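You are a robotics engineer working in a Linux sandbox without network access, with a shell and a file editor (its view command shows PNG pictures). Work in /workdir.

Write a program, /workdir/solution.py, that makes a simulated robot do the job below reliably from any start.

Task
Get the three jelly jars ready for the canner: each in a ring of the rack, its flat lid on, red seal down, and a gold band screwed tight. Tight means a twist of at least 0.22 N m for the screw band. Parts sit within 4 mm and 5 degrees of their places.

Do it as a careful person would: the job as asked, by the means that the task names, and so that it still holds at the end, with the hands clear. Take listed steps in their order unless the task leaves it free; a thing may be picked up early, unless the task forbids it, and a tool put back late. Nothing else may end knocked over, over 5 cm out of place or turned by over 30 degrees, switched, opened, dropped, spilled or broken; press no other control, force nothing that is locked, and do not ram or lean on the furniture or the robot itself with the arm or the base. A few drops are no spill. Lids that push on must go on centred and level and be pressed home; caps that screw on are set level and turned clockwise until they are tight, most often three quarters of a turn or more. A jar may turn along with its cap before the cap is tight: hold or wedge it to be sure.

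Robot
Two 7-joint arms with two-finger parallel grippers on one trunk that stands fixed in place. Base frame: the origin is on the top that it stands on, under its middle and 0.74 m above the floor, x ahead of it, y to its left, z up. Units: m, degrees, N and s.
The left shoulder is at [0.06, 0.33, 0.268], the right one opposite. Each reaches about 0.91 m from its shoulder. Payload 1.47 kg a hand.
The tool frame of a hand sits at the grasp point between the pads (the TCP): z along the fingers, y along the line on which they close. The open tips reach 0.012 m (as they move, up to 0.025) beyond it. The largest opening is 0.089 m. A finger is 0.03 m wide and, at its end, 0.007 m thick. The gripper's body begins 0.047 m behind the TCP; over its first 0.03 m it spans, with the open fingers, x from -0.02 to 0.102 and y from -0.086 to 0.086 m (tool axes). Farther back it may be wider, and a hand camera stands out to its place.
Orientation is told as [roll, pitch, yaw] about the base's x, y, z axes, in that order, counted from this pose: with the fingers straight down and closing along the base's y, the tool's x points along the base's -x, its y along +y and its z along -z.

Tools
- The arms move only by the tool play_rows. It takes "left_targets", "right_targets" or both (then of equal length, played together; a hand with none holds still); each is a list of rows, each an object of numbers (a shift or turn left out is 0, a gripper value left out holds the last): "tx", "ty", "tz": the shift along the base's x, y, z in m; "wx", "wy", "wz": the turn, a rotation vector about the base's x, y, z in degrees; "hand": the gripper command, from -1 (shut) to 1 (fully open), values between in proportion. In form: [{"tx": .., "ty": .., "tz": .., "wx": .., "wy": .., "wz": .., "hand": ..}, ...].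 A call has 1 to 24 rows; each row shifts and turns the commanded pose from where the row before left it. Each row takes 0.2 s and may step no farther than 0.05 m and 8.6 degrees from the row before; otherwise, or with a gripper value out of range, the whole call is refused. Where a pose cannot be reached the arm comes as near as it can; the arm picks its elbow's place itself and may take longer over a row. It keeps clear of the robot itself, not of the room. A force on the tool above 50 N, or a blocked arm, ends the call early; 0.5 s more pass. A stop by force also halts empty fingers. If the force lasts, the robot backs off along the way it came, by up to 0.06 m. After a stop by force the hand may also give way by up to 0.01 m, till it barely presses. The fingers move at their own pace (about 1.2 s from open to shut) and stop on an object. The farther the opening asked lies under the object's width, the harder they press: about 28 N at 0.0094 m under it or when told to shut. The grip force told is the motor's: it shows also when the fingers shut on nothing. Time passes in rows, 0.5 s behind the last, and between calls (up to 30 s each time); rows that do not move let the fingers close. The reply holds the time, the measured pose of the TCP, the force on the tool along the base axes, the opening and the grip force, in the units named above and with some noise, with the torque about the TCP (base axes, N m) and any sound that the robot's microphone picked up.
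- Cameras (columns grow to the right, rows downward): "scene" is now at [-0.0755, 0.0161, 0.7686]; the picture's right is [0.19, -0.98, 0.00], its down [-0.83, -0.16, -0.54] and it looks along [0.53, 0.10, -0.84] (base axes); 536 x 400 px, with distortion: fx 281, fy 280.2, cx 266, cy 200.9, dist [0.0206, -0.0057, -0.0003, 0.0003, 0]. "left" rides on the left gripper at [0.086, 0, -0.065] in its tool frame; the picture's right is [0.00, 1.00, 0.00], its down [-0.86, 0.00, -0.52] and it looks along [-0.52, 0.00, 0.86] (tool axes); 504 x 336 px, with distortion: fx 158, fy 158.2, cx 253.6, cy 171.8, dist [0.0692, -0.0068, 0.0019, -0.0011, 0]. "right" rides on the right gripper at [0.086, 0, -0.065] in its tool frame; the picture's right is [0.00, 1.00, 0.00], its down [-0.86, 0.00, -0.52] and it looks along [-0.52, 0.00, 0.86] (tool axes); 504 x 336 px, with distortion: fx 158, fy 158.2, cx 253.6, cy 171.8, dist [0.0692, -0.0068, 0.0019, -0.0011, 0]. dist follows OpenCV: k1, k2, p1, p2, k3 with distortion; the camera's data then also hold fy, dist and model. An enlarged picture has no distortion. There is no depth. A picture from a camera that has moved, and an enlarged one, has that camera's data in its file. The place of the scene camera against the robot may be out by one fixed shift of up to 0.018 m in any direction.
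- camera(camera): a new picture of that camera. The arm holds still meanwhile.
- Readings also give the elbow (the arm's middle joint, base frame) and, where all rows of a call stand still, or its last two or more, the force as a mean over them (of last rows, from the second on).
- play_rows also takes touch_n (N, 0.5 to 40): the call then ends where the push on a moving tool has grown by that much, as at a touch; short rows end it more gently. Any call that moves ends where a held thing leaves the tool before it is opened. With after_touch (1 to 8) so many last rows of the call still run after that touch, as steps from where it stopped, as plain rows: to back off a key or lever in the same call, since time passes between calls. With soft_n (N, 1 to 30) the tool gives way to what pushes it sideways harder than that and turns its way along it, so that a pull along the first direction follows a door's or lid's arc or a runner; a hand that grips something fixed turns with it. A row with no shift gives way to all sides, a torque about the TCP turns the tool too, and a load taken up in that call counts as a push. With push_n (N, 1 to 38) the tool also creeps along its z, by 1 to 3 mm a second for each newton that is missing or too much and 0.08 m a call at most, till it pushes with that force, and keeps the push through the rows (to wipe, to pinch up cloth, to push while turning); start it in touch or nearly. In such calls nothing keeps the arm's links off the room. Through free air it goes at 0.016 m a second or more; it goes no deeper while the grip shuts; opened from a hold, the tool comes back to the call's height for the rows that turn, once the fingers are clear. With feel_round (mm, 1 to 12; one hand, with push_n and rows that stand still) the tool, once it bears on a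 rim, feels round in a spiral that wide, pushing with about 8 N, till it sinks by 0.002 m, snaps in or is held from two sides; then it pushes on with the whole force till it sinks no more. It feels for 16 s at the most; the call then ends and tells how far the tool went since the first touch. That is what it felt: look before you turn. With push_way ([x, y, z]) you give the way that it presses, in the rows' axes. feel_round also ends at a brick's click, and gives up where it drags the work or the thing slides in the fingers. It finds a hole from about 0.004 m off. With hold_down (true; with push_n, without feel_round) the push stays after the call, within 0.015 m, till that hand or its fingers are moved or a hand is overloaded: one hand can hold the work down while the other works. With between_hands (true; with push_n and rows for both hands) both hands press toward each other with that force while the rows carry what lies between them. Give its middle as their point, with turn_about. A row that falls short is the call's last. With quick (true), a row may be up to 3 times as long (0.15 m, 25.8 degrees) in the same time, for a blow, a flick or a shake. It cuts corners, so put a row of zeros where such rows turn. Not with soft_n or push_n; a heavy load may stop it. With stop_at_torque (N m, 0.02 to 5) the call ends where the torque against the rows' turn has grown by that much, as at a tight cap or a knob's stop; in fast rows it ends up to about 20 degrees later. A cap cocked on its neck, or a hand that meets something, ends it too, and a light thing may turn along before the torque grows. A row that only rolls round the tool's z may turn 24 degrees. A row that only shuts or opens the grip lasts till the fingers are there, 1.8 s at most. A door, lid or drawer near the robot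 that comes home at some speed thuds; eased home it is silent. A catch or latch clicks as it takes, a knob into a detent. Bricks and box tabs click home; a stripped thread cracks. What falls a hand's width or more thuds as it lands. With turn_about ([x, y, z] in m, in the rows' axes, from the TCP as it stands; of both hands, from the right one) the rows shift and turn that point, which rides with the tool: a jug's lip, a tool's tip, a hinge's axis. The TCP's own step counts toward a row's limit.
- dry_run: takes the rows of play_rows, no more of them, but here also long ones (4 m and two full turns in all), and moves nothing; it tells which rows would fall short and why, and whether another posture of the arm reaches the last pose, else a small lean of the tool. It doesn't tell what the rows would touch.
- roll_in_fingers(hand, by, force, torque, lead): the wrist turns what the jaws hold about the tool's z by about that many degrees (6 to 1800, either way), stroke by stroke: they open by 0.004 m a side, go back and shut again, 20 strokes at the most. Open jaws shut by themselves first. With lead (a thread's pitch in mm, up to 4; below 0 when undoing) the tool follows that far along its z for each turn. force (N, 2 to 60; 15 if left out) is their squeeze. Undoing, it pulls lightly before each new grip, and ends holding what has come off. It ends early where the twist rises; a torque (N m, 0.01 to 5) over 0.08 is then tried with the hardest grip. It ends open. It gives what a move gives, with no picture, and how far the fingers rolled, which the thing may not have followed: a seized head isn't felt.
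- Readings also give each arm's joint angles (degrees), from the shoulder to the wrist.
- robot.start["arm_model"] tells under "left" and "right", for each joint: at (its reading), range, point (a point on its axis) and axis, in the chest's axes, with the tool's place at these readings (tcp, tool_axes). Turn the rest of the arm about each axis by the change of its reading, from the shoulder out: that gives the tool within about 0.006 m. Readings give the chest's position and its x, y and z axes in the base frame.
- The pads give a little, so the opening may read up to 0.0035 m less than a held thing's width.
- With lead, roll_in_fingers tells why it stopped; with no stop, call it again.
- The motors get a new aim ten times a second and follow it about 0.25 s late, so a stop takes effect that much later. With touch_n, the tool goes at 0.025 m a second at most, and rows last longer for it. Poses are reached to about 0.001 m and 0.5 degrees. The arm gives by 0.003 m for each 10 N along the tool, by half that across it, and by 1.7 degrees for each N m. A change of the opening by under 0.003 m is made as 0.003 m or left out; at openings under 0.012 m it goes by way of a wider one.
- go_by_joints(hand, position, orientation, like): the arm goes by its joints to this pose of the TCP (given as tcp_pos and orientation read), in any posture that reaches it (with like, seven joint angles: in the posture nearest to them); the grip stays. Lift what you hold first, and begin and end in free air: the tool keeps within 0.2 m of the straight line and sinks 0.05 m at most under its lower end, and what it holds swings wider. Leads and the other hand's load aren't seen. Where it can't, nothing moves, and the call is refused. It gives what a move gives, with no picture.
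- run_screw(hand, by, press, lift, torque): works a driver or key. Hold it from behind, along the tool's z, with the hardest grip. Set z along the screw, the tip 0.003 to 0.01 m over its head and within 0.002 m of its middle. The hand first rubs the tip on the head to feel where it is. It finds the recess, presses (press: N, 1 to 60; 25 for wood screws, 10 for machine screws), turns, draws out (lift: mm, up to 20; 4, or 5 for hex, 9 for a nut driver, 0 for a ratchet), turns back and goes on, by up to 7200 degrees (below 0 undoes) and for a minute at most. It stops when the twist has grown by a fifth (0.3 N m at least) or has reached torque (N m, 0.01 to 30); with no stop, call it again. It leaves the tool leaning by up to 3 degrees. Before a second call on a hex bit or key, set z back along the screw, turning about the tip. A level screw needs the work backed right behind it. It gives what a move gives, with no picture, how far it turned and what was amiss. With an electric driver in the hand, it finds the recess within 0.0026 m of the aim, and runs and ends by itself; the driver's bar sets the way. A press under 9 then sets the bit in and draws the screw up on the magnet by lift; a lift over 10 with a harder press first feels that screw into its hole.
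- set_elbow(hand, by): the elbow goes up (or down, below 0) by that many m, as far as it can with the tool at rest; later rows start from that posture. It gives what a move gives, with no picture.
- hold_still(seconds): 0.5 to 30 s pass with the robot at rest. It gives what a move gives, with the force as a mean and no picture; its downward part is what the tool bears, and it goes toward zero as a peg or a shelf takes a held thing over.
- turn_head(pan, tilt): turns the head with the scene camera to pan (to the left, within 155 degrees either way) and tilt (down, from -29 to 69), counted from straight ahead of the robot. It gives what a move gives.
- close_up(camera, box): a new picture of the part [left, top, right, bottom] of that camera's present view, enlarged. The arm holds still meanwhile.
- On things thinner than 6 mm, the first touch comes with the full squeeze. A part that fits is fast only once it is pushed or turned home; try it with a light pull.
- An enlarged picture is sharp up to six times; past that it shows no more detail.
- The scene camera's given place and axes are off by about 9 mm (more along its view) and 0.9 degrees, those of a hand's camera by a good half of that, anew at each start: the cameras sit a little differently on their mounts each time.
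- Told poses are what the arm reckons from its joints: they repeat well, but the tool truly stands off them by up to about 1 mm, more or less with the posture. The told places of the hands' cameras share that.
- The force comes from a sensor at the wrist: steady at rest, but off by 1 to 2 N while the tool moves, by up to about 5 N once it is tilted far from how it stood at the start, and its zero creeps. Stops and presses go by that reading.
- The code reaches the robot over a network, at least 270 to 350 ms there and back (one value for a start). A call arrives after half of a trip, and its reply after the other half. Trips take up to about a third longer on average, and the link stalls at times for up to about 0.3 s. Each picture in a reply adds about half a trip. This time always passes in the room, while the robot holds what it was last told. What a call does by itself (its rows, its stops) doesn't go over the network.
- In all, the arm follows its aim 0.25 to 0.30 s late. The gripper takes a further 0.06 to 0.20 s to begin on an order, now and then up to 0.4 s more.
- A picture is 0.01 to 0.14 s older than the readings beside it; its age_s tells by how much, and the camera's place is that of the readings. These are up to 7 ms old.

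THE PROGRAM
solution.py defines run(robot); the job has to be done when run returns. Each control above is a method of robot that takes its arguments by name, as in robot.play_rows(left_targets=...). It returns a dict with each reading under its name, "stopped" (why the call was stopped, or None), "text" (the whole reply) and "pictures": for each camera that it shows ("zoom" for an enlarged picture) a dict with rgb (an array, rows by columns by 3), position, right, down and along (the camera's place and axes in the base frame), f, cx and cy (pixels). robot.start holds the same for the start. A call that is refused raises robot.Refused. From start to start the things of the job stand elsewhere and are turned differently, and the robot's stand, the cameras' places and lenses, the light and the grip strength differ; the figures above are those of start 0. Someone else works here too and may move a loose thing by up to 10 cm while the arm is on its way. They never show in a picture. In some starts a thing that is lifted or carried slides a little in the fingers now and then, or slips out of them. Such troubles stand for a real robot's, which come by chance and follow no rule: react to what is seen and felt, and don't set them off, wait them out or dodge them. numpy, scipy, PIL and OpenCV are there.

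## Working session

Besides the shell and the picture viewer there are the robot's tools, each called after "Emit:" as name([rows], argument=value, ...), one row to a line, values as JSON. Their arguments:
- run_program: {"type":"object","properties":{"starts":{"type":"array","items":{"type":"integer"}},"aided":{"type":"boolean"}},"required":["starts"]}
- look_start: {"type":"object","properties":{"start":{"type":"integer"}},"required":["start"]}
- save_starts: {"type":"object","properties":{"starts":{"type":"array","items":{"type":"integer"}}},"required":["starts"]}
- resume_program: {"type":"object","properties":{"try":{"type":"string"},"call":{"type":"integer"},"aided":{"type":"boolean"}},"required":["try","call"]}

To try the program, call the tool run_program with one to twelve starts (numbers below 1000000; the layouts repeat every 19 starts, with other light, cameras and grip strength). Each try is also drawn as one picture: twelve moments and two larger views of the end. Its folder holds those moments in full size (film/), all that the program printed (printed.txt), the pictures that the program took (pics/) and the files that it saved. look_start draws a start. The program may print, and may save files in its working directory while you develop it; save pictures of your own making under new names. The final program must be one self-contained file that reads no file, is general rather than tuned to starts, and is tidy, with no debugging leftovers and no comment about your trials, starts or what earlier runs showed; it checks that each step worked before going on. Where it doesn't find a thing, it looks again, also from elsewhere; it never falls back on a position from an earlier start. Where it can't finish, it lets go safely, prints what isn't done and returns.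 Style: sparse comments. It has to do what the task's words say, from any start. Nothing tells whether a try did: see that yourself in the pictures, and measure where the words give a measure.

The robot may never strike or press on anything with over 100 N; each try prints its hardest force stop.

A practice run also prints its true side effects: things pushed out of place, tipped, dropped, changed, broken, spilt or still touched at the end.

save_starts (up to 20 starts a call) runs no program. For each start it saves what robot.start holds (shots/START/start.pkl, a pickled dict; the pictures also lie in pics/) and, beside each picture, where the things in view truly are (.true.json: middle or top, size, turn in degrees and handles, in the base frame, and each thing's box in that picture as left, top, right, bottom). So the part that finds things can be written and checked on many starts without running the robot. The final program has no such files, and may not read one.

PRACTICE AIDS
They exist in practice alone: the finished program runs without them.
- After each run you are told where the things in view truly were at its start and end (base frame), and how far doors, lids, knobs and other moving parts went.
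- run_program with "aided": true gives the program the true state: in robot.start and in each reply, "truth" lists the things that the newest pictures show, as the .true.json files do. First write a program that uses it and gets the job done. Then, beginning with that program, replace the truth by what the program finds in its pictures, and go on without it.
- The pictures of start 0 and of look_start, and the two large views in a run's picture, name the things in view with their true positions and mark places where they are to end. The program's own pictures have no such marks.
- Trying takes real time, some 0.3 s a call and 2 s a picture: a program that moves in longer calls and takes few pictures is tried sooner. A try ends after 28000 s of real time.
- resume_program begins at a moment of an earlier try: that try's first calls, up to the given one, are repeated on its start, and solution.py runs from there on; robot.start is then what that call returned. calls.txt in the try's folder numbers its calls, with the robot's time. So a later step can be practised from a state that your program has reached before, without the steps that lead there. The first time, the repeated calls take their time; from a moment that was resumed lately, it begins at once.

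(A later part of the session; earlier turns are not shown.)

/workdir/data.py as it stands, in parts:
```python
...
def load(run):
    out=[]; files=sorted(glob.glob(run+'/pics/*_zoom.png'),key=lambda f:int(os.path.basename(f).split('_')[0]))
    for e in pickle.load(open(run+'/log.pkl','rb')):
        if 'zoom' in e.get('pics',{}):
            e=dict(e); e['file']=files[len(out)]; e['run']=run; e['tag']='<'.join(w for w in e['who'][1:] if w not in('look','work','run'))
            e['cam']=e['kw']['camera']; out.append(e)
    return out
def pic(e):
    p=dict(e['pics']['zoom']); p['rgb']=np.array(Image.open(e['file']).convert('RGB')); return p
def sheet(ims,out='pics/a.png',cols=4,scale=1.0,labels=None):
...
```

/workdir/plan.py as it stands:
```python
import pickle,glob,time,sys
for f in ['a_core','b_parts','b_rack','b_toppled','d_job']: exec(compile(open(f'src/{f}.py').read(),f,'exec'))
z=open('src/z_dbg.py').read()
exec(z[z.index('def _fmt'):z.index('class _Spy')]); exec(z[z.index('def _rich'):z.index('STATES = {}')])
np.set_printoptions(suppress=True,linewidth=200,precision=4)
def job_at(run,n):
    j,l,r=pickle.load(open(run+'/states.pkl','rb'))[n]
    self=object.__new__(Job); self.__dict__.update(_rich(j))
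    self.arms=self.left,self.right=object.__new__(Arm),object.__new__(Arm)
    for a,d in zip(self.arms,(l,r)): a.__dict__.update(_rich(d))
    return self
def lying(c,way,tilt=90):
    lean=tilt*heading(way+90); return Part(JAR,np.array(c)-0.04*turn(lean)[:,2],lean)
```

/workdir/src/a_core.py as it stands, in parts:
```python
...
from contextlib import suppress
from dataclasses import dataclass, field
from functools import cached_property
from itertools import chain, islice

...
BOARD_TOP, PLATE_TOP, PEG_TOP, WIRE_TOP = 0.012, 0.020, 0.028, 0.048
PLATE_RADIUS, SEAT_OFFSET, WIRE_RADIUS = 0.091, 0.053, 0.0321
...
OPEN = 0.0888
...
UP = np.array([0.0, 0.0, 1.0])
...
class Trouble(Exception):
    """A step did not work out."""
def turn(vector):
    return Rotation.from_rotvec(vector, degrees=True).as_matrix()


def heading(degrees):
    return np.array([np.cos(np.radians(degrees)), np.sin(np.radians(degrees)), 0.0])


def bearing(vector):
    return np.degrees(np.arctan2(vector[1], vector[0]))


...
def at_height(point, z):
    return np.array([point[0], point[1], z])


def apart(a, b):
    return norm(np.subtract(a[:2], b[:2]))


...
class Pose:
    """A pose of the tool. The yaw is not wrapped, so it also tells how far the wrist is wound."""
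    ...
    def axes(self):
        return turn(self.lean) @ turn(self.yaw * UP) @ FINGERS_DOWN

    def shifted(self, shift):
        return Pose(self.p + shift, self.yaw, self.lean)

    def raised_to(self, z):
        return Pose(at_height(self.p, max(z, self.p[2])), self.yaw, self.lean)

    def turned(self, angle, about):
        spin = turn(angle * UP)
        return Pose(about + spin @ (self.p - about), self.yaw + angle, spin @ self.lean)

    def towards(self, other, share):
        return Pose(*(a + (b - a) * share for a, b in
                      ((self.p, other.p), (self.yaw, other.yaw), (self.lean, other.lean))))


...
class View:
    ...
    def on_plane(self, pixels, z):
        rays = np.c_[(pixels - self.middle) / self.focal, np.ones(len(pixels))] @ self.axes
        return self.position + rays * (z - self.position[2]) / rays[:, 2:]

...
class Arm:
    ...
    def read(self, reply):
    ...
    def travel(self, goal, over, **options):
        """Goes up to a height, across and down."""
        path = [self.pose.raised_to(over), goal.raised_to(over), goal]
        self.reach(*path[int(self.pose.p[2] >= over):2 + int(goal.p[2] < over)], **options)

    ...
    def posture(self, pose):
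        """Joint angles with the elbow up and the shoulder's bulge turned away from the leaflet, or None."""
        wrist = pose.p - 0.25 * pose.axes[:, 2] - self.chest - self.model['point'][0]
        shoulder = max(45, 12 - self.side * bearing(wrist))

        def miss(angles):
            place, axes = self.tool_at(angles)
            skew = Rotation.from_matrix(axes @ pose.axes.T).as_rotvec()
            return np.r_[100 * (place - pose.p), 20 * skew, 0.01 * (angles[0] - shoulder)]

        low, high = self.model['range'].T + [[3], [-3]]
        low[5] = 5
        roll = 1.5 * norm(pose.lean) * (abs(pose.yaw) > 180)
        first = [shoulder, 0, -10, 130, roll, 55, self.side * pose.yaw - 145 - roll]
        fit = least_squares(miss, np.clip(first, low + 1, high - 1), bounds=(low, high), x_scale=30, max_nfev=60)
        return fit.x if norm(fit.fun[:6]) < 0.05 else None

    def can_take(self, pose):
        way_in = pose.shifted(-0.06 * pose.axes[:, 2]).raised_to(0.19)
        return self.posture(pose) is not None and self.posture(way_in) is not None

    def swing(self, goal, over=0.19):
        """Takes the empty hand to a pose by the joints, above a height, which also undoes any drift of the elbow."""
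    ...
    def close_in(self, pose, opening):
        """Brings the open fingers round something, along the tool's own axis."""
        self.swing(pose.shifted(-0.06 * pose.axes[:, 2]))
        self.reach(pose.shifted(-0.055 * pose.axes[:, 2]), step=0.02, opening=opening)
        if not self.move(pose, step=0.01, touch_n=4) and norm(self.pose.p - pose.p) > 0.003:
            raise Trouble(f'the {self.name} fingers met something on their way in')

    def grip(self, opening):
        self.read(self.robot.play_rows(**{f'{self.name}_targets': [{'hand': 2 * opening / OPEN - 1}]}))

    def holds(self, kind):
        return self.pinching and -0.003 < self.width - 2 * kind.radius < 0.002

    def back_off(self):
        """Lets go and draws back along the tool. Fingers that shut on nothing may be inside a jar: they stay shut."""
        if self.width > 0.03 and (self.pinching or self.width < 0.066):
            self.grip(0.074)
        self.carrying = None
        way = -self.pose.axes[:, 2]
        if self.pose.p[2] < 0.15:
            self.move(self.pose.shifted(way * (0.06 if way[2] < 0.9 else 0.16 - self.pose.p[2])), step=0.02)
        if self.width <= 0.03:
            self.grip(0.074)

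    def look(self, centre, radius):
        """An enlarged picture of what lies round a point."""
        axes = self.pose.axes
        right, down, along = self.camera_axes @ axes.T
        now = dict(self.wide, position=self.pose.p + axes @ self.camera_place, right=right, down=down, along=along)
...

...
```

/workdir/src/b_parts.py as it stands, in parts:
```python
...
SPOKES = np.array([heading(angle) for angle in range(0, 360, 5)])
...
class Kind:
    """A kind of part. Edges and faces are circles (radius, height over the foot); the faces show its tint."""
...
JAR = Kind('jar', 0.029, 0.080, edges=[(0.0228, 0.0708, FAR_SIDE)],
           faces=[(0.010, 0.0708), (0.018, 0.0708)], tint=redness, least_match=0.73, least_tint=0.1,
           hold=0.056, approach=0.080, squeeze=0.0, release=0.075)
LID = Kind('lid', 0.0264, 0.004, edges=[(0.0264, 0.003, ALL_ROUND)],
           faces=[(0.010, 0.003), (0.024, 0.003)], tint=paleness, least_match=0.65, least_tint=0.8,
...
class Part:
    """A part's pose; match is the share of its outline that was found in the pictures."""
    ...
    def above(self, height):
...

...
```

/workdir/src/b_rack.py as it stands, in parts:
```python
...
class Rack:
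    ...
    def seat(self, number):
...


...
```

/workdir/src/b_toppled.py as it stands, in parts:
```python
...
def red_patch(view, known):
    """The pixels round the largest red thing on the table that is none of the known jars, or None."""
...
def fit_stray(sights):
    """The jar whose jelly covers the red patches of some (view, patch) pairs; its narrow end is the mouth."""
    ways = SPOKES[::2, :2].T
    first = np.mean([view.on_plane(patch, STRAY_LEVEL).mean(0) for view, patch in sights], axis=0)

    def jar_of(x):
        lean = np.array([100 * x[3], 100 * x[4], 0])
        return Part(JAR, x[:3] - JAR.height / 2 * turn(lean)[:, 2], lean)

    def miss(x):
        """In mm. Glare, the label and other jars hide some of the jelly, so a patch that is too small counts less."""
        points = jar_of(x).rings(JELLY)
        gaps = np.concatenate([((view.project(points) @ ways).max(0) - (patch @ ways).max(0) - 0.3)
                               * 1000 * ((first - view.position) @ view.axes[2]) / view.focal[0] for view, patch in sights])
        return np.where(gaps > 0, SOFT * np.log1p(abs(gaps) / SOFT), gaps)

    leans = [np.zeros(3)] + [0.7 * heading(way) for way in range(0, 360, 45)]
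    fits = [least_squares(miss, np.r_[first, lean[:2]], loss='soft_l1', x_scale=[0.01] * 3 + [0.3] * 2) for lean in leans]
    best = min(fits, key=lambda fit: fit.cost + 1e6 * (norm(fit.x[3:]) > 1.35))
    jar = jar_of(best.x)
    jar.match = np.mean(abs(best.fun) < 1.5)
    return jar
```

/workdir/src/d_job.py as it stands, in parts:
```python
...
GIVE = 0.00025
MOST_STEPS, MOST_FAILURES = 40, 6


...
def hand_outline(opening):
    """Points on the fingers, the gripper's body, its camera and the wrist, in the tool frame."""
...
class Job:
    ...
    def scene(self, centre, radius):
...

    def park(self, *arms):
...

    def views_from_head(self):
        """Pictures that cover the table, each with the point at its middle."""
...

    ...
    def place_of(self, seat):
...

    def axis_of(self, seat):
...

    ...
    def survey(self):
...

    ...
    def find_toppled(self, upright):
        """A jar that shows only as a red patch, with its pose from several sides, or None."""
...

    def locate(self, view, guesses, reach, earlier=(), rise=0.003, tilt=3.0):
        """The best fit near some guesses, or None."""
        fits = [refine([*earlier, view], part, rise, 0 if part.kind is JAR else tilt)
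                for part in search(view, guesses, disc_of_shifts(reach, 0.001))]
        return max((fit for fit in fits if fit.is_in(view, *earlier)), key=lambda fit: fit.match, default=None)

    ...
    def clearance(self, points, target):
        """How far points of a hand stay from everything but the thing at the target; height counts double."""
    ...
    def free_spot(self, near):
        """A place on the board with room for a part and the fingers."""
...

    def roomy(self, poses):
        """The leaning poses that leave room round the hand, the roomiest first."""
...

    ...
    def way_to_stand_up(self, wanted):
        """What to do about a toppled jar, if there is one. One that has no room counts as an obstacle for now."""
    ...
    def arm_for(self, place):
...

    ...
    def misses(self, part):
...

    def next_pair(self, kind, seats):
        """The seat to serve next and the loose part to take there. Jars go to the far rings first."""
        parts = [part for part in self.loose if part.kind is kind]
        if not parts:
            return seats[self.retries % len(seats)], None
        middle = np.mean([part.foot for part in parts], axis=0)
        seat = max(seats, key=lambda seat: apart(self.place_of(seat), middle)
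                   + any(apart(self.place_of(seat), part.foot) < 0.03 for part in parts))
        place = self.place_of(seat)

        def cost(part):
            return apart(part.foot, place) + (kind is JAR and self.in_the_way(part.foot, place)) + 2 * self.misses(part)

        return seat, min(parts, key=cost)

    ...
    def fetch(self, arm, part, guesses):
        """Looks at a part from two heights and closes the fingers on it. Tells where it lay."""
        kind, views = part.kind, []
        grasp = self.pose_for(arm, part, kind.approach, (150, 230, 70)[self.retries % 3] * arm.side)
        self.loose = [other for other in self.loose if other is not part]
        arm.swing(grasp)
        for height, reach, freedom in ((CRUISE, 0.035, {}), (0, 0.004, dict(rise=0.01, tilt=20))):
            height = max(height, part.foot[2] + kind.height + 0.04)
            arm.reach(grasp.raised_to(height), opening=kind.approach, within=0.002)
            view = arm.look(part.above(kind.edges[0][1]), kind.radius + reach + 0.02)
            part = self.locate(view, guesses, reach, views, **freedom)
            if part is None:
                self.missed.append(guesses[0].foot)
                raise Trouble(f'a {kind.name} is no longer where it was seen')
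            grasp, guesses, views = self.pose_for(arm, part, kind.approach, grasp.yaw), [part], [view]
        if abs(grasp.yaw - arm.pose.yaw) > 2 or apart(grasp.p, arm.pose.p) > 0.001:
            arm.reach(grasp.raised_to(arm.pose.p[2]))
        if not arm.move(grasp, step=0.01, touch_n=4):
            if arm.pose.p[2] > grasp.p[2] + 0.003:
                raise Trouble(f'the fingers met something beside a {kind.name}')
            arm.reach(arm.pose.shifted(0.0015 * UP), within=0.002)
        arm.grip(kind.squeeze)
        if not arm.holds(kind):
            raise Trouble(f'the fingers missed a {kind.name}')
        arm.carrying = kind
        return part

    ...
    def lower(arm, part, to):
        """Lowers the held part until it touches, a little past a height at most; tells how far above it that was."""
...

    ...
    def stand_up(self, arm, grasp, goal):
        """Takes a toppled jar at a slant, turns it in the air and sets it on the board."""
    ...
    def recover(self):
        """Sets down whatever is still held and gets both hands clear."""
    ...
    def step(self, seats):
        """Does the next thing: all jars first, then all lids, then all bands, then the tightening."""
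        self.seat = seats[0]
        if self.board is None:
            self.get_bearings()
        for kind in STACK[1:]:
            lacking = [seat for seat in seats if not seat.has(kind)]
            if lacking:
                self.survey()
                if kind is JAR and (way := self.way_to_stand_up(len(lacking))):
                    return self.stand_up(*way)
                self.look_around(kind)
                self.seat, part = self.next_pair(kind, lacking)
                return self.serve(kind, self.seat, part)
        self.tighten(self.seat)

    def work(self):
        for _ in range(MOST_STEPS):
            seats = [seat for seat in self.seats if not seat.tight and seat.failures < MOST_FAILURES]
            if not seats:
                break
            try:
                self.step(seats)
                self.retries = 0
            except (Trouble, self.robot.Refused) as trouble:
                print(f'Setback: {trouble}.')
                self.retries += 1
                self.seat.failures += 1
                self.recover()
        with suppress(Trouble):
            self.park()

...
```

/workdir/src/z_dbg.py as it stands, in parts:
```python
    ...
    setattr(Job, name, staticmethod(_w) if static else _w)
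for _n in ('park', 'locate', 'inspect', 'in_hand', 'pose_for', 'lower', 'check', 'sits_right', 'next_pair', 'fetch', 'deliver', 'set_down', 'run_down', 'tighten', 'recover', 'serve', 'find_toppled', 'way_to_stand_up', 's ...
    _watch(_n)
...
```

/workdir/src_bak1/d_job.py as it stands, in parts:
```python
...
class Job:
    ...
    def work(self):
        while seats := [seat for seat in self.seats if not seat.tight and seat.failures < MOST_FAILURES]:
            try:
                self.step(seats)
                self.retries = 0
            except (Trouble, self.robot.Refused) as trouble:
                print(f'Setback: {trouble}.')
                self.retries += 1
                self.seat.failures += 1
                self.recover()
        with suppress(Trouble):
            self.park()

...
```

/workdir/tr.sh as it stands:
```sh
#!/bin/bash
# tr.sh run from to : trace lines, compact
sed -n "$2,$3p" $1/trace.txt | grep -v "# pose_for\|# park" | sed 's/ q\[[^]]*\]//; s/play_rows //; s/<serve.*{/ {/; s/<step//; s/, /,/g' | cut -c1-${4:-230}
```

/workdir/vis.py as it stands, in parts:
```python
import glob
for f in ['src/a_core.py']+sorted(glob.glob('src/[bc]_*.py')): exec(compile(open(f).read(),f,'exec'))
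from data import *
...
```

```bash
cd /workdir; sed -i 's/norm(fit.x\[3:\]) > 1.35/norm(fit.x[3:]) > 1.1/' src/b_toppled.py; python3 t2.py "[(0.08,2)]" | awk '{printf "%s %s %s %s %s %s %s; ", $1,$3,$4,$(NF-2),$(NF-1),$NF, (NR%3?"":"\n")}'; sed -i 's/> THR)/> 0.08)/; s/SOFT \* np.log1p(abs(gaps) \/ SOFT)/2 * np.log1p(abs(gaps) \/ 2)/' src/b_toppled.py; grep -n "THR\|SOFT" src/b_toppled.py; grep -n "def find_toppled" -A18 src/d_job.py | head -3; grep -n "def roomy\|def ways_to\|def way_to\|def arm_for\|def stand_up\|def recover" src/d_job.py
```

```text
023_start15 tilt 90 1.4 1 m0.94 ; 024_start1 tilt 90 1.0 0 m0.91 ; 024_start1 tilt 90 0.9 0 m0.89 
; 024_start14 tilt 90 1.0 1 m0.96 ; 024_start14 tilt 90 0.8 1 m0.96 ; 024_start17 tilt 0 5.8 2 m0.68 
; 024_start17 tilt 0 6.6 2 m0.72 ; 024_start2 tilt 90 1.6 -1 m0.98 ; 024_start2 tilt 90 1.3 -1 m0.97 
; 025_start1 tilt 55 2.0 3 m0.76 ; 025_start1 tilt 24 4.4 1 m0.53 ; 025_start1 tilt 90 2.2 -0 m0.91 
; 025_start1 tilt 90 2.3 1 m0.83 ; 025_start1 tilt 90 1.6 3 m0.81 ; 025_start1 tilt 90 1.7 2 m0.81 
; 025_start14 tilt 90 1.0 -0 m0.87 ; 025_start14 tilt 90 1.1 3 m0.85 ; 025_start14 tilt 90 1.6 1 m0.99 
; 025_start17 tilt 1 4.0 1 m0.54 ; 025_start17 tilt 1 5.0 0 m0.54 ; 025_start2 tilt 93 0.9 -0 m0.99 
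; 025_start2 tilt 93 1.0 -1 m0.99 ; 025_start2 tilt 0 3.4 2 m0.60 ; 025_start2 tilt 0 3.1 2 m0.63 
; 139:    def find_toppled(self, upright):
140-        """A jar that shows only as a red patch, with its pose from several sides, or None."""
141-        upright = upright + [Part(JAR, self.axis_of(seat)) for seat in self.seats if seat.done]
242:    def roomy(self, poses):
250:    def ways_to_stand_up(self, jar):
270:    def way_to_stand_up(self, wanted):
284:    def arm_for(self, place):
387:    def stand_up(self, arm, grasp, goal):
399:    def recover(self):
```

```bash
cd /workdir; python3 - <<'E'
s=open('src/d_job.py').read()
def cut(s,a,b,new):
    i=s.index(a); j=s.index(b,i); return s[:i]+new+s[j:]
s=cut(s,"    def find_toppled(self, upright):","    def locate(",'''    def find_stray(self, upright):
        """The pose of a jar that is neither in a ring nor upright on the board, as seen from several sides, or None."""
        known = upright + [Part(JAR, self.axis_of(seat)) for seat in self.seats if seat.done]
        for view, _ in self.views_from_head():
            if (patch := red_patch(view, known)) is not None:
                break
        else:
            return None
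        place = view.on_plane(patch, STRAY_LEVEL).mean(0)
        arm, views = self.arm_for(place), [self.scene(place, 0.1)]
        for yaw in (50, 150, 250):
            arm.swing(Pose(at_height(place, 0.19), (yaw + 15 * (self.retries % 3)) * arm.side))
            views.append(arm.look(place, 0.09))
        self.park()
        sights = [(view, patch) for view in views if (patch := red_patch(view, known)) is not None]
        jar = fit_stray(sights) if len(sights) > 2 else None
        return jar if jar and jar.match > 0.4 else None

''')
s=cut(s,"    def roomy(self, poses):","    def arm_for(",'''    def roomy(self, poses, kind):
        """The poses, upright or leaning, that leave room round a hand; the roomiest come first."""
        def room(pose):
            points = pose.p + hand_outline(kind.approach) @ pose.axes.T
            over_board = 2 * (points[:, 2].min() - min(BOARD_TOP, pose.p[2] - JAR.radius - 0.003))
            return round(min(self.clearance(points, pose.p), over_board, 0.012), 3)
        return [pose for pose in sorted(poses, key=room, reverse=True) if room(pose) > -0.002 and norm(pose.lean) < 73]

    def ways_to_move(self, jar, spot):
        """Each (arm, kind, grasp, goal, stands) that sets a stray jar on its foot, then those that only lay it down."""
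        tilt, middle = norm(jar.lean), jar.above(JAR.height / 2)
        hinges = [jar.lean / tilt] if tilt > 10 else SPOKES[:36:4]
        slants = sorted((-15, 0, 10, 20, 30, 45, 60), key=lambda slant: abs(slant - tilt / 2))
        across = [Pose(jar.above(hold), bearing(hinge) + 90, slant * hinge)
                  for hold in (0.05, 0.06, 0.04) for slant in slants for hinge in hinges]
        options = [(JAR, across, -jar.lean, True)]
        if tilt > 45:
            by_ends = [Pose(middle, bearing(jar.lean), (tilt - 90) * hinges[0])]
            options += [(kind, poses, (90 - tilt) * hinges[0], False) for kind, poses in ((JAR, across), (JAR_ENDS, by_ends))]
        arms = sorted(self.arms, key=lambda arm: arm is not self.arm_for(middle))
        for (kind, poses, tip, stands), arm in product(options, arms):
            grasps = [Pose(pose.p + 0.003 * UP, yaw, pose.lean)
                      for pose in poses for yaw in pose.yaw + 180 * np.arange(-3, 3) if -15 < yaw * arm.side < 330]
            for grasp in filter(arm.can_take, self.roomy(grasps, kind)):
                place = spot + (JAR.height / 2 if stands else JAR.radius) * UP + turn(tip) @ (grasp.p - middle)
                goals = [Pose(place, grasp.yaw, grasp.lean + tip).turned(yaw * arm.side - grasp.yaw, spot)
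                         for yaw in range(30, 300, 15)]
                goals.sort(key=lambda goal: goal.axes[:, 2] @ heading(70 * arm.side))
                for goal in filter(arm.can_take, self.roomy(goals, kind)):
                    if all(arm.can_take(grasp.towards(goal, share).raised_to(0.18)) for share in (0, 0.3, 0.6)):
                        yield arm, kind, grasp, goal, stands
                        break

''')
s=cut(s,"    def stand_up(self, arm, grasp, goal):","    def recover(",'''    def rescue(self):
        """Stands a stray jar on a free place, if the jars do not add up. One that has no room has to wait."""
        upright = [part for part in self.loose if part.kind is JAR and not self.misses(part)
                   and apart(part.foot, self.rack.centre) > PLATE_RADIUS + 0.02]
        if len(upright) >= sum(not seat.done for seat in self.seats):
            return
        for _ in range(3):
            if (jar := self.find_stray(upright)) is None:
                return
            self.loose = upright + [part for part in self.loose if part.kind is not JAR]
            spot = self.free_spot(jar.foot)
            ways = list(islice(self.ways_to_move(jar, spot), 1 + self.retries // 2))
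            if not ways or upright and self.retries > 2:
                self.missed.append(at_height(jar.above(JAR.height / 2), BOARD_TOP))
                return self.loose.append(Part(JAR, self.missed[-1]))
            arm, kind, grasp, goal, stands = ways[-1]
            arm.close_in(grasp, kind.approach)
            arm.take(kind)
            arm.travel(goal.shifted(0.03 * UP), 0.18, step=0.02, twist=6, within=0.002)
            self.lower(arm, Part(JAR, at_height(goal.p, BOARD_TOP + 0.04)), BOARD_TOP)
            arm.back_off()
            self.park()
            if stands:
                self.missed = []
                return self.loose.append(Part(JAR, spot))

''')
s=s.replace("""        arm.grip(kind.squeeze)
        if not arm.holds(kind):
            raise Trouble(f'the fingers missed a {kind.name}')
        arm.carrying = kind
""","""        arm.take(kind)
""")
s=s.replace("""                self.survey()
                if kind is JAR and (way := self.way_to_stand_up(len(lacking))):
                    return self.stand_up(*way)
""","""                self.seat = lacking[0]
                self.survey()
                if kind is JAR:
                    self.rescue()
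""")
s=s.replace("""        for _ in range(MOST_STEPS):
            seats = [seat for seat in self.seats if not seat.tight and seat.failures < MOST_FAILURES]
            if not seats:
                break
""","""        while seats := [seat for seat in self.seats if not seat.tight and seat.failures < MOST_FAILURES]:
""")
s=s.replace("MOST_STEPS, MOST_FAILURES = 40, 6\n","MOST_FAILURES = 7\n")
s=s.replace("""        seat = max(seats, key=lambda seat: apart(self.place_of(seat), middle)
                   + any(apart(self.place_of(seat), part.foot) < 0.03 for part in parts))
""","""        seat = max(seats, key=lambda seat: apart(self.place_of(seat), middle)
                   - (kind is JAR and any(apart(self.place_of(seat), part.foot) < 0.06 for part in parts)))
""")
open('src/d_job.py','w').write(s)
s=open('src/a_core.py').read()
s=s.replace("from itertools import chain, islice","from itertools import chain, islice, product")
s=s.replace("from dataclasses import dataclass, field","from dataclasses import dataclass, field, replace")
s=s.replace("""        low[5] = 5
""","""        high[1], low[3], low[5] = 45, 70, 5
""")
s=s.replace("""    def back_off(self):""","""    def take(self, kind):
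        self.grip(kind.squeeze)
        if not self.holds(kind):
            raise Trouble(f'the fingers missed a {kind.name}')
        self.carrying = kind

    def back_off(self):""")
s=s.replace("""        if self.width > 0.03 and (self.pinching or self.width < 0.066):
            self.grip(0.074)
""","""        if self.width > 0.03 and (self.pinching or self.width < 0.066):
            self.grip(0.074 if self.width < 0.066 else OPEN)
""")
open('src/a_core.py','w').write(s)
s=open('src/b_parts.py').read()
s=s.replace("""LID = Kind('lid',""","""JAR_ENDS = replace(JAR, radius=JAR.height / 2, approach=OPEN, release=OPEN)
LID = Kind('lid',""")
open('src/b_parts.py','w').write(s)
s=open('src/z_dbg.py').read()
s=s.replace("'find_toppled', 'way_to_stand_up', 'stand_up'","'find_stray', 'rescue'")
open('src/z_dbg.py','w').write(s)
E
grep -n "find_stray" src/z_dbg.py | cut -c1-60; python3 - <<'E'
import pickle,glob,numpy as np
for r in sorted(glob.glob('/workdir/runs/02[0-3]_*')+glob.glob('/workdir/runs/01[89]_*')):
    try: L=pickle.load(open(r+'/log.pkl','rb'))
    except Exception: continue
    b=max(((e['state'][h+'_joint angles'][1],e['state'][h+'_tcp_pos'],e['state'][h+'_joint angles'][:4],e['who'][:4]) for e in L if e['state'] for h in ('left','right')),key=lambda t:t[0])
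    if b[0]>33: print(r[-12:],b[1:])
E
cat > t.py <<'E'
from plan import *
from plan import _fmt
from multiprocessing import Pool
def trial(seed):
    rng=np.random.default_rng(seed)
    run=['runs/024_start%d'%k for k in (1,2,14,17)][seed%4]
    S=pickle.load(open(run+'/states.pkl','rb')); n=sorted(S)[1]
    j=job_at(run,n)
    while True:
        c=np.array([rng.uniform(.29,.58),rng.uniform(-.3,0.05),.041]); way=rng.uniform(0,360); jar=lying(c,way)
        pts=np.array([jar.above(h) for h in (0.015,0.04,0.065)])
        if all(norm(pts[:,:2]-p.foot[:2],axis=1).min()>0.06 for p in j.loose) and norm(pts[:,:2]-j.rack.centre[:2],axis=1).min()>0.112 and pts[:,0].min()>0.29: break
    t=time.time(); out=''
    for k in range(3):
        spot=j.free_spot(jar.foot); w=next(j.ways_to_move(jar,spot),None)
        if not w: out+='NONE'; break
        if w[4]: out+='stand'; break
        out+='ends>' if w[1] is JAR_ENDS else 'lay>'
        jar=lying(spot+0.029*UP,way:=way+w[3].yaw-w[2].yaw)
    return out,c[:2].round(2),round(way),round(time.time()-t,1)
with Pool(2) as P: R=P.map(trial,range(80))
from collections import Counter
print(Counter(r[0] for r in R), max(r[3] for r in R))
for r in R:
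    if not r[0].endswith('stand'): print(r)
E
time python3 t.py
```

```text
55:for _n in ('park', 'locate', 'inspect', 'in_hand', 'pose_
s/018_start3 ([0.6649, -0.3298, 0.2158], [-42.6, 44.1, 64.7, 80.3], ['swing', 'park', 'find_rack', 'get_bearings'])
s/018_start4 ([0.5683, 0.039, 0.0361], [43.4, 37.3, -15.7, 99.2], ['grip', 'fetch', 'serve', 'step'])
s/018_start5 ([0.5497, -0.3295, 0.2869], [-74.4, 42.1, 99.5, 101.9], ['swing', 'park', 'find_rack', 'get_bearings'])
s/018_start9 ([0.5869, -0.0734, 0.0356], [40.6, 37.5, -16.9, 99.4], ['move', 'fetch', 'serve', 'step'])
s/019_start3 ([0.6649, -0.3298, 0.2158], [-42.5, 44.1, 64.7, 80.2], ['swing', 'park', 'views_from_head', 'find_rack'])
/022_start12 ([0.5737, 0.0327, 0.0359], [41.6, 38.3, -13.5, 97.2], ['move', 'fetch', 'serve', 'step'])
/022_start16 ([0.5789, 0.0944, 0.0364], [40.9, 35.0, -18.4, 103.7], ['move', 'fetch', 'serve', 'step'])
s/022_start7 ([0.5778, 0.097, 0.0362], [41.2, 34.8, -19.0, 104.3], ['move', 'fetch', 'serve', 'step'])
Counter({'stand': 59, 'lay>stand': 15, 'lay>lay>lay>': 3, 'ends>stand': 2, 'lay>lay>stand': 1}) 8.2
('lay>lay>lay>', array([ 0.55, -0.29]), 210, 3.4)
('lay>lay>lay>', array([ 0.37, -0.25]), 120, 1.8)
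('lay>lay>lay>', array([ 0.37, -0.28]), 120, 1.8)
real	0m38.977s
user	1m16.994s
sys	0m0.080s
```

```bash
cd /workdir; python3 - <<'E'
s=open('src/a_core.py').read()
s=s.replace("high[1], low[3], low[5] = 45, 70, 5","high[1], low[3], low[5] = 46, 70, 5")
open('src/a_core.py','w').write(s)
s=open('src/d_job.py').read()
s=s.replace("""                goals.sort(key=lambda goal: goal.axes[:, 2] @ heading(70 * arm.side))
""","""                goals.sort(key=lambda goal: goal.axes[:, 2] @ heading(70 * arm.side) if stands
                           else abs(abs(goal.yaw - grasp.yaw) - 90))
""")
open('src/d_job.py','w').write(s)
E
sed -i 's/range(80)/range(160)/' t.py; time python3 t.py; echo "STOP_AT = JAR; DROP = ('jar',); SHARE = (0.45, 0.9); LEAN = (28, 42); SEED = 1" > src/y_stop.py; cat >> src/z_drop.py <<'E'
_step3 = Job.step
def _giveup(self, seats):
    if self.retries > 5 or len(seats) < 3: print('GIVE UP'); raise KeyboardInterrupt
    return _step3(self, seats)
Job.step = _giveup
E
./build.sh a_core.py b_parts.py b_rack.py b_toppled.py d_job.py y_stop.py z_dbg.py z_stop.py z_drop.py
```

```text
Counter({'stand': 108, 'lay>stand': 32, 'ends>stand': 7, 'lay>lay>lay>': 6, 'lay>lay>stand': 4, 'ends>lay>lay>': 1, 'ends>lay>stand': 1, 'ends>ends>ends>': 1}) 5.2
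('lay>lay>lay>', array([ 0.42, -0.17]), 240, 1.8)
('lay>lay>lay>', array([ 0.55, -0.29]), 210, 3.6)
('lay>lay>lay>', array([ 0.37, -0.25]), 120, 1.8)
('lay>lay>lay>', array([ 0.37, -0.28]), 120, 1.9)
('ends>lay>lay>', array([ 0.44, -0.1 ]), 345, 2.5)
('lay>lay>lay>', array([ 0.49, -0.28]), 165, 3.4)
('ends>ends>ends>', array([ 0.58, -0.22]), 90, 0.7)
('lay>lay>lay>', array([ 0.31, -0.21]), 120, 2.2)
real	1m30.091s
user	2m44.798s
sys	0m0.098s
```

Emit:
run_program(starts=[1,2,17,5], aided=true)

```text
start 1: the program ran to its end; ended at 467 s after 246 calls; force stops 0; side effects: none; picture: runs/026_start1/film.png
truly, at the start (base frame, m): jelly jar middle [0.381, -0.118, 0.052], turned -10.0 degrees; flat lid middle [0.485, 0.175, 0.03], turned 90.0 degrees; jelly jar middle [0.318, -0.257, 0.052], turned 169.0 degrees; flat lid middle [0.485, 0.243, 0.03], turned 90.0 degrees; jelly jar middle [0.5, -0.2, 0.052], turned -78.0 degrees; flat lid middle [0.485, 0.311, 0.03], turned 90.0 degrees; screw band middle [0.57, 0.056, 0.02], turned -176.0 degrees; screw band middle [0.353, 0.233, 0.02], turned -73.0 degrees; screw band middle [0.475, 0.392, 0.008], turned 106.0 degrees; canning rack middle [0.4, 0.025, 0.03], turned 90.0 degrees; parts board middle [0.43, 0.025, 0.014], turned 90.0 degrees; leaflet middle [0.17, 0.025, 0.133], turned 90.0 degrees
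truly, at the end (base frame, m): jelly jar middle [0.426, 0.071, 0.06], turned 126.0 degrees; flat lid middle [0.485, 0.175, 0.03], turned 90.0 degrees; jelly jar middle [0.426, -0.021, 0.06], turned 159.0 degrees; flat lid middle [0.485, 0.243, 0.03], turned 90.0 degrees; jelly jar middle [0.346, 0.026, 0.06], turned 64.0 degrees; flat lid middle [0.485, 0.311, 0.03], turned 90.0 degrees; screw band middle [0.57, 0.056, 0.02], turned -176.0 degrees; screw band middle [0.353, 0.233, 0.02], turned -73.0 degrees; screw band middle [0.475, 0.392, 0.008], turned 106.0 degrees; canning rack middle [0.398, 0.025, 0.03], turned 90.0 degrees; parts board middle [0.43, 0.025, 0.014], turned 90.0 degrees; leaflet middle [0.17, 0.025, 0.133], turned 90.0 degrees
drop jar [ 0.406 -0.016] -> ([0.4, -0.022, 0.088], 1) call 42
Setback: x.
drop jar [ 0.421 -0.083] -> ([0.422, -0.088, 0.056], 10) call 104
Setback: x.
Setback: a jar does not go into its place.
drop jar [ 0.409 -0.055] -> ([0.454, -0.134, 0.041], 90) call 204
Setback: x.

start 2: the program ran to its end; ended at 655 s after 333 calls; force stops 0; side effects: jelly band on the floor; jelly jar broken; picture: runs/026_start2/film.png
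truly, at the start (base frame, m): jelly jar middle [0.398, -0.183, 0.052], turned 170.0 degrees; flat lid middle [0.485, 0.175, 0.03], turned 90.0 degrees; jelly jar middle [0.511, -0.129, 0.052], turned 91.0 degrees; flat lid middle [0.485, 0.243, 0.03], turned 90.0 degrees; jelly jar middle [0.453, -0.294, 0.052], turned -129.0 degrees; flat lid middle [0.485, 0.311, 0.03], turned 90.0 degrees; screw band middle [0.542, 0.025, 0.02], turned 166.0 degrees; screw band middle [0.405, 0.279, 0.02], turned -145.0 degrees; screw band middle [0.405, 0.377, 0.014], turned 46.0 degrees; canning rack middle [0.4, 0.025, 0.03], turned 90.0 degrees; parts board middle [0.43, 0.025, 0.014], turned 90.0 degrees; leaflet middle [0.163, 0.037, 0.133], turned 91.0 degrees
truly, at the end (base frame, m): jelly jar middle [0.426, 0.069, 0.06], turned 169.0 degrees; flat lid middle [0.485, 0.175, 0.03], turned 90.0 degrees; jelly jar middle [-11.469, 1.215, -60.738], turned -50.0 degrees; flat lid middle [0.485, 0.243, 0.03], turned 90.0 degrees; jelly jar middle [0.347, 0.025, 0.06], turned 19.0 degrees; flat lid middle [0.485, 0.311, 0.03], turned 90.0 degrees; screw band middle [1.167, 0.466, -0.732], turned -52.0 degrees; screw band middle [0.405, 0.279, 0.02], turned -145.0 degrees; screw band middle [0.405, 0.377, 0.014], turned 46.0 degrees; canning rack middle [0.4, 0.025, 0.03], turned 90.0 degrees; parts board middle [0.43, 0.025, 0.014], turned 90.0 degrees; leaflet middle [0.163, 0.037, 0.133], turned 91.0 degrees
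drop jar [0.443 0.029] -> ([0.398, -0.183, 0.052], 0) call 43
Setback: x.
drop jar [ 0.375 -0.063] -> ([0.362, -0.116, 0.041], 90) call 91
Setback: x.
Setback: no loose jar can be found.
Setback: no loose jar can be found.
Setback: no loose jar can be found.
Setback: no loose jar can be found.
Setback: no loose jar can be found.
Setback: no loose jar can be found.
GIVE UP

start 17: the program ran to its end; ended at 524 s after 255 calls; force stops 0; side effects: none; picture: runs/026_start17/film.png
truly, at the start (base frame, m): jelly jar middle [0.402, -0.165, 0.052], turned 166.0 degrees; flat lid middle [0.485, 0.175, 0.03], turned 90.0 degrees; jelly jar middle [0.355, -0.261, 0.052], turned 137.0 degrees; flat lid middle [0.485, 0.243, 0.03], turned 90.0 degrees; jelly jar middle [0.515, -0.191, 0.052], turned -62.0 degrees; flat lid middle [0.485, 0.311, 0.03], turned 90.0 degrees; screw band middle [0.549, 0.064, 0.02], turned 44.0 degrees; screw band middle [0.397, 0.271, 0.02], turned 57.0 degrees; screw band middle [0.386, 0.367, 0.016], turned -149.0 degrees; canning rack middle [0.4, 0.025, 0.03], turned 90.0 degrees; parts board middle [0.43, 0.025, 0.014], turned 90.0 degrees; leaflet middle [0.164, 0.033, 0.133], turned 91.0 degrees
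truly, at the end (base frame, m): jelly jar middle [0.427, 0.07, 0.06], turned 144.0 degrees; flat lid middle [0.485, 0.175, 0.03], turned 90.0 degrees; jelly jar middle [0.427, -0.021, 0.06], turned 116.0 degrees; flat lid middle [0.485, 0.243, 0.03], turned 90.0 degrees; jelly jar middle [0.348, 0.024, 0.06], turned 130.0 degrees; flat lid middle [0.485, 0.311, 0.03], turned 90.0 degrees; screw band middle [0.549, 0.064, 0.02], turned 44.0 degrees; screw band middle [0.397, 0.271, 0.02], turned 57.0 degrees; screw band middle [0.386, 0.367, 0.016], turned -149.0 degrees; canning rack middle [0.4, 0.025, 0.03], turned 90.0 degrees; parts board middle [0.43, 0.025, 0.014], turned 90.0 degrees; leaflet middle [0.162, 0.034, 0.133], turned 90.0 degrees
drop jar [0.422 0.019] -> ([0.428, 0.027, 0.088], 0) call 42
Setback: x.
Setback: no loose jar can be found.
drop jar [0.365 0.002] -> ([0.284, -0.142, 0.041], 90) call 148
Setback: x.
Setback: the right arm was stopped: stopped in row 12 (right hand): the held thing left the tool; the commanded pose is now the measured one.

start 5: the program ran to its end; ended at 633 s after 323 calls; force stops 0; side effects: none; picture: runs/026_start5/film.png
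truly, at the start (base frame, m): jelly jar middle [0.353, -0.124, 0.052], turned -65.0 degrees; flat lid middle [0.485, 0.175, 0.03], turned 90.0 degrees; jelly jar middle [0.312, -0.262, 0.052], turned 141.0 degrees; flat lid middle [0.485, 0.243, 0.03], turned 90.0 degrees; jelly jar middle [0.45, -0.218, 0.052], turned -169.0 degrees; flat lid middle [0.485, 0.311, 0.03], turned 90.0 degrees; screw band middle [0.585, 0.115, 0.018], turned 45.0 degrees; screw band middle [0.296, 0.296, 0.02], turned -75.0 degrees; screw band middle [0.396, 0.349, 0.02], turned -129.0 degrees; canning rack middle [0.4, 0.025, 0.03], turned 90.0 degrees; parts board middle [0.43, 0.025, 0.014], turned 90.0 degrees; leaflet middle [0.167, 0.019, 0.133], turned 91.0 degrees
truly, at the end (base frame, m): jelly jar middle [0.427, 0.071, 0.06], turned 27.0 degrees; flat lid middle [0.485, 0.175, 0.03], turned 90.0 degrees; jelly jar middle [0.348, 0.026, 0.06], turned -125.0 degrees; flat lid middle [0.485, 0.243, 0.03], turned 90.0 degrees; jelly jar middle [0.425, -0.02, 0.06], turned 141.0 degrees; flat lid middle [0.485, 0.311, 0.03], turned 90.0 degrees; screw band middle [0.586, 0.115, 0.018], turned 45.0 degrees; screw band middle [0.296, 0.296, 0.02], turned -75.0 degrees; screw band middle [0.396, 0.349, 0.02], turned -129.0 degrees; canning rack middle [0.4, 0.026, 0.03], turned 90.0 degrees; parts board middle [0.43, 0.025, 0.014], turned 90.0 degrees; leaflet middle [0.167, 0.019, 0.133], turned 91.0 degrees
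drop jar [ 0.387 -0.031] -> ([0.319, -0.204, 0.041], 90) call 42
Setback: x.
Setback: a jar is no longer where it was seen.
drop jar [ 0.33  -0.104] -> ([0.333, -0.074, 0.052], 0) call 140
Setback: x.
drop jar [ 0.438 -0.056] -> ([0.447, -0.133, 0.041], 90) call 183
Setback: x.
Setback: the right arm was stopped: stopped in row 10 (right hand): the held thing left the tool; the commanded pose is now the measured one.
Setback: a jar is no longer where it was seen.
Setback: no loose jar can be found.
```

```bash
cd /workdir; for r in runs/026_start17 runs/026_start5 runs/026_start1; do echo $r; grep -n "STEP\|fetch TROUBLE\|find_stray ->\|rescue TROUBLE\|deliver TROUBLE\|next_pair jar\|serve TROUBLE no" $r/trace.txt | sed 's/, /,/g; s/\[(.*//; s/   # //' | cut -c1-110 | tail -n +3; done
```

```text
runs/026_start17
70:deliver TROUBLE x
73:STEP at call 42 
93:find_stray -> <jar [429.1,27.5,50.9] lean[1.6,0.5] m0.66>
118:next_pair jar -> [seat1 <jar [520.0,-70.0,12.0] lean[0.0,0.0] m0.00>]
168:serve TROUBLE no loose jar can be found
170:STEP at call 85 
193:find_stray -> <jar [427.0,74.7,26.2] lean[3.3,0.5] m0.53>
216:next_pair jar -> [seat1 <jar [390.0,180.0,12.0] lean[0.0,0.0] m0.00>]
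266:STEP at call 128 
276:next_pair jar -> [seat2 <jar [516.0,-191.5,12.0] lean[0.0,0.0] m0.98>]
308:deliver TROUBLE x
311:STEP at call 148 
331:find_stray -> <jar [274.3,-104.2,43.3] lean[87.9,26.3] m0.93>
371:find_stray -> <jar [324.3,-141.0,42.4] lean[-23.0,87.5] m0.94>
394:next_pair jar -> [seat2 <jar [360.0,-140.0,12.0] lean[0.0,0.0] m0.00>]
446:STEP at call 213 
456:next_pair jar -> [seat0 <jar [356.5,-262.5,12.0] lean[0.0,0.0] m0.96>]
481:deliver TROUBLE the right arm was stopped: stopped in row 12 (right hand): the held thing left the tool; t
486:STEP at call 230 
495:next_pair jar -> [seat0 <jar [380.0,-187.0,12.0] lean[0.0,0.0] m0.95>]
runs/026_start5
68:deliver TROUBLE x
71:STEP at call 42 
91:find_stray -> <jar [358.7,-212.0,43.3] lean[-16.3,-90.3] m0.93>
131:find_stray -> <jar [379.8,-224.9,42.0] lean[-77.6,-44.3] m0.82>
152:next_pair jar -> [seat1 <jar [360.0,-190.0,12.0] lean[0.0,0.0] m0.00>]
204:STEP at call 106 
214:next_pair jar -> [seat2 <jar [452.5,-218.5,12.0] lean[0.0,0.0] m0.96>]
231:fetch TROUBLE a jar is no longer where it was seen
235:STEP at call 119 
244:next_pair jar -> [seat2 <jar [312.5,-266.5,12.0] lean[0.0,0.0] m0.96>]
278:deliver TROUBLE x
281:STEP at call 140 
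288:next_pair jar -> [seat2 <jar [334.0,-75.5,12.0] lean[0.0,0.0] m0.94>]
340:STEP at call 163 
350:next_pair jar -> [seat0 <jar [506.0,-237.0,12.0] lean[0.0,0.0] m0.96>]
383:deliver TROUBLE x
386:STEP at call 183 
406:find_stray -> <jar [440.8,-94.1,43.7] lean[90.7,14.6] m0.97>
427:next_pair jar -> [seat0 <jar [450.0,-120.0,12.0] lean[0.0,0.0] m0.00>]
453:deliver TROUBLE the right arm was stopped: stopped in row 10 (right hand): the held thing left the tool; t
458:STEP at call 218 
467:next_pair jar -> [seat0 <jar [450.0,-88.5,12.0] lean[0.0,0.0] m0.91>]
485:fetch TROUBLE a jar is no longer where it was seen
490:STEP at call 231 
513:find_stray -> <jar [439.4,-71.5,23.5] lean[15.5,6.2] m0.69>
540:next_pair jar -> [seat0 <jar [470.0,-110.0,12.0] lean[0.0,0.0] m0.00>]
594:serve TROUBLE no loose jar can be found
596:STEP at call 279 
619:find_stray -> <jar [430.4,-19.6,25.9] lean[0.6,-4.5] m0.44>
644:next_pair jar -> [seat0 <jar [470.0,-110.0,12.0] lean[0.0,0.0] m0.00>]
runs/026_start1
70:deliver TROUBLE x
73:STEP at call 42 
93:find_stray -> <jar [399.6,-21.3,51.7] lean[0.4,1.0] m0.49>
118:next_pair jar -> [seat1 <jar [360.0,-120.0,12.0] lean[0.0,0.0] m0.00>]
168:STEP at call 84 
178:next_pair jar -> [seat2 <jar [500.0,-199.5,12.0] lean[0.0,0.0] m0.97>]
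212:deliver TROUBLE x
215:STEP at call 104 
222:next_pair jar -> [seat2 <jar [426.5,-92.5,12.0] lean[0.0,0.0] m0.93>]
327:deliver TROUBLE a jar does not go into its place
345:STEP at call 158 
355:next_pair jar -> [seat2 <jar [340.0,-123.0,12.0] lean[0.0,0.0] m0.95>]
409:STEP at call 184 
419:next_pair jar -> [seat0 <jar [318.5,-256.5,12.0] lean[0.0,0.0] m0.97>]
451:deliver TROUBLE x
454:STEP at call 204 
474:find_stray -> <jar [459.3,-94.4,43.6] lean[91.9,-11.6] m0.99>
495:next_pair jar -> [seat0 <jar [470.0,-110.0,12.0] lean[0.0,0.0] m0.00>]
```

```bash
cd /workdir; ./tr.sh runs/026_start17 160 168 170; ./tr.sh runs/026_start5 586 594 170; ./tr.sh runs/026_start5 449 453 200;  ./tr.sh runs/026_start17 476 480 200; ./tr.sh runs/026_start1 232 275 170 | grep -v close_up | cut -c1-150; python3 - <<'E'
from vis import *
ims=[];lab=[]
for run,n in (('runs/026_start17',86),('runs/026_start5',280)):
    D=[e for e in load(run) if e['n']<n and 'inspect' in e['tag']][-2:]
    for e in D: ims.append(pic(e)['rgb']); lab.append(f"{run[9:]} {e['n']}")
sheet(ims,cols=4,scale=1.0,labels=lab)
E
```

```text
83 close_up look<inspect<check<serve 
   # locate -> <jar [427.2,70.8,18.3] lean[-0.0,-0.0] m0.96>
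84 move<reach<inspect<check {} t162.7 r [0.4278,0.0694,0.1605] [0.0,0.0,119.9] F[-0.2,-0.1,0.2] T[0.02,-0.03,0.0] w0.0748 g0.1  
        jar [0.426,0.072,0.06] y175.0 t0
85 close_up look<inspect<check<serve 
   # locate -> None
   # inspect right seat1 -> None
   # check right seat1 -> None
   # serve TROUBLE no loose jar can be found
277 close_up look<inspect<check<serve 
   # locate -> <jar [426.1,-19.9,18.2] lean[-0.0,-0.0] m0.96>
278 move<reach<inspect<check {} t542.5 r [0.4265,-0.0207,0.1606] [0.0,0.1,120.4] F[0.8,0.6,0.4] T[-0.08,0.12,-0.02] w0.0751 g0.0  
        jar [0.427,-0.02,0.06] y-163.0 t0
279 close_up look<inspect<check<serve 
   # locate -> None
   # inspect right seat0 -> None
   # check right seat0 -> None
   # serve TROUBLE no loose jar can be found
        jar [0.449,-0.118,0.052] y1.0 t0
   # fetch right -> <jar [449.2,-117.7,12.0] lean[-0.0,0.0] m0.90>
216 move<reach<travel<carry {} t419.8 r [0.4262,-0.022,0.1232] [-0.2,0.0,130.0] F[0.4,0.6,0.4] T[-0.09,0.05,-0.01] w0.0048 g1.9 stopped in row 10 (right hand): the held thing left the tool; the comman
   # deliver TROUBLE the right arm was stopped: stopped in row 10 (right hand): the held thing left the tool; the commanded pose is now the measured one
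        jar [0.355,-0.261,0.052] y137.0 t0
227 grip<take<fetch {} t470.2 r [0.3558,-0.2614,0.0682] [0.0,0.1,-150.2] F[0.3,0.6,0.3] T[-0.16,0.02,0.02] w0.058 g27.3  
        jar [0.355,-0.262,0.052] y137.0 t0
   # fetch right -> <jar [355.5,-262.0,12.0] lean[-0.0,0.0] m0.89>
228 move<reach<travel<_dropper {} t473.6 r [0.3936,-0.1334,0.1227] [0.2,0.7,174.3] F[-0.1,0.4,-0.3] T[-0.06,0.0,0.0] w0.0096 g1.3 stopped in row 12 (right hand): the held thing left the tool; the comm
        jar [0.422,-0.088,0.056] y27.0 t10
   # locate -> <jar [422.9,-88.4,12.4] lean[0.0,-0.0] m0.83>
113 move<reach<fetch {} t210.9 r [0.4226,-0.089,0.132] [0.1,0.0,90.3] F[-0.4,-0.2,0.2] T[0.02,-0.06,0.0] w0.0805 g0.1  
        jar [0.422,-0.088,0.056] y27.0 t10
   # locate -> <jar [423.7,-90.6,15.7] lean[0.0,0.0] m0.73>
115 move<reach<fetch {} t212.9 r [0.4236,-0.0898,0.1321] [0.0,0.0,89.9] F[-1.2,-0.1,-0.2] T[0.01,-0.18,-0.01] w0.0805 g0.1  
        jar [0.422,-0.088,0.056] y27.0 t10
116 move<fetch {'touch_n': 4} t216.5 r [0.4236,-0.0908,0.0721] [0.1,0.0,89.9] F[-0.8,-0.2,-0.1] T[0.03,-0.13,0.0] w0.0805 g0.0  
        jar [0.422,-0.088,0.056] y27.0 t10
117 grip<take<fetch {} t218.8 r [0.4233,-0.0906,0.0724] [-0.1,0.0,89.8] F[-1.3,-0.4,-0.1] T[0.04,-0.15,-0.01] w0.0581 g27.2  
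        jar [0.424,-0.088,0.056] y27.0 t10
   # fetch right -> <jar [423.7,-90.6,15.7] lean[0.0,0.0] m0.73>
118 move<reach<travel<carry {} t223.3 r [0.3482,0.0258,0.1228] [-0.3,0.1,-174.7] F[-0.3,-0.4,-3.0] T[0.07,-0.06,0.0] w0.0581 g27.5  
        jar [0.346,0.026,0.106] y122.0 t10
   # in_hand right jar -> <jar [348.3,26.1,66.8] lean[0.3,-0.1] m0.00>
120 move<lower<deliver {'touch_n': 4} t226.8 r [0.3497,0.0262,0.0974] [-0.3,0.2,-174.8] F[0.7,-0.2,-2.0] T[0.04,-0.2,0.0] w0.0581 g26.9 stopped in row
        jar [0.348,0.026,0.081] y122.0 t10
   # lower right -> 0.0214
121 move<reach<deliver {} t228.3 r [0.3477,0.026,0.1059] [-0.3,0.1,-174.8] F[-0.5,0.1,-2.9] T[-0.02,-0.09,-0.01] w0.0581 g27.2  
        jar [0.346,0.026,0.089] y122.0 t10
122 move<reach<deliver {} t229.8 r [0.3496,0.0261,0.1047] [-0.3,0.1,-174.8] F[-0.7,0.0,-2.9] T[0.0,-0.12,0.0] w0.0581 g27.6  
        jar [0.348,0.026,0.088] y122.0 t10
   # in_hand right jar -> <jar [349.7,26.4,50.3] lean[0.3,-0.1] m0.63>
124 move<reach<deliver {} t231.7 r [0.349,0.025,0.105] [-0.3,0.1,-174.8] F[-0.5,-0.3,-2.7] T[0.04,-0.09,0.0] w0.0581 g27.4  
        jar [0.347,0.025,0.089] y122.0 t10
125 move<reach<deliver {} t233.2 r [0.3477,0.0261,0.105] [-0.3,0.1,-174.8] F[-0.5,-0.4,-2.9] T[0.06,-0.09,-0.01] w0.0581 g26.7  
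        jar [0.345,0.026,0.089] y122.0 t10
126 move<lower<deliver {'touch_n': 4} t234.8 r [0.347,0.0255,0.0998] [-0.3,0.1,-174.8] F[-0.2,-0.4,-2.5] T[0.05,-0.09,0.0] w0.0581 g26.8 stopped in ro
        jar [0.345,0.025,0.083] y122.0 t11
   # lower right -> 0.0254
127 move<reach<deliver {} t236.2 r [0.3469,0.0253,0.1075] [-0.3,0.1,-174.8] F[-0.6,-0.2,-3.2] T[0.03,-0.1,-0.01] w0.0581 g27.4  
        jar [0.345,0.025,0.091] y122.0 t11
   # in_hand right jar -> <jar [347.0,25.6,53.1] lean[0.3,-0.1] m0.61>
129 move<reach<deliver {} t238.1 r [0.35,0.0254,0.1077] [-0.3,0.1,-174.8] F[-0.4,-0.3,-3.2] T[0.04,-0.08,0.0] w0.0581 g27.1  
        jar [0.348,0.025,0.091] y122.0 t11
130 move<lower<deliver {'touch_n': 4} t240.2 r [0.3507,0.0261,0.096] [-0.4,0.2,-174.8] F[1.1,0.1,-1.9] T[0.1,-0.17,0.0] w0.0581 g26.6 stopped in row 7
```

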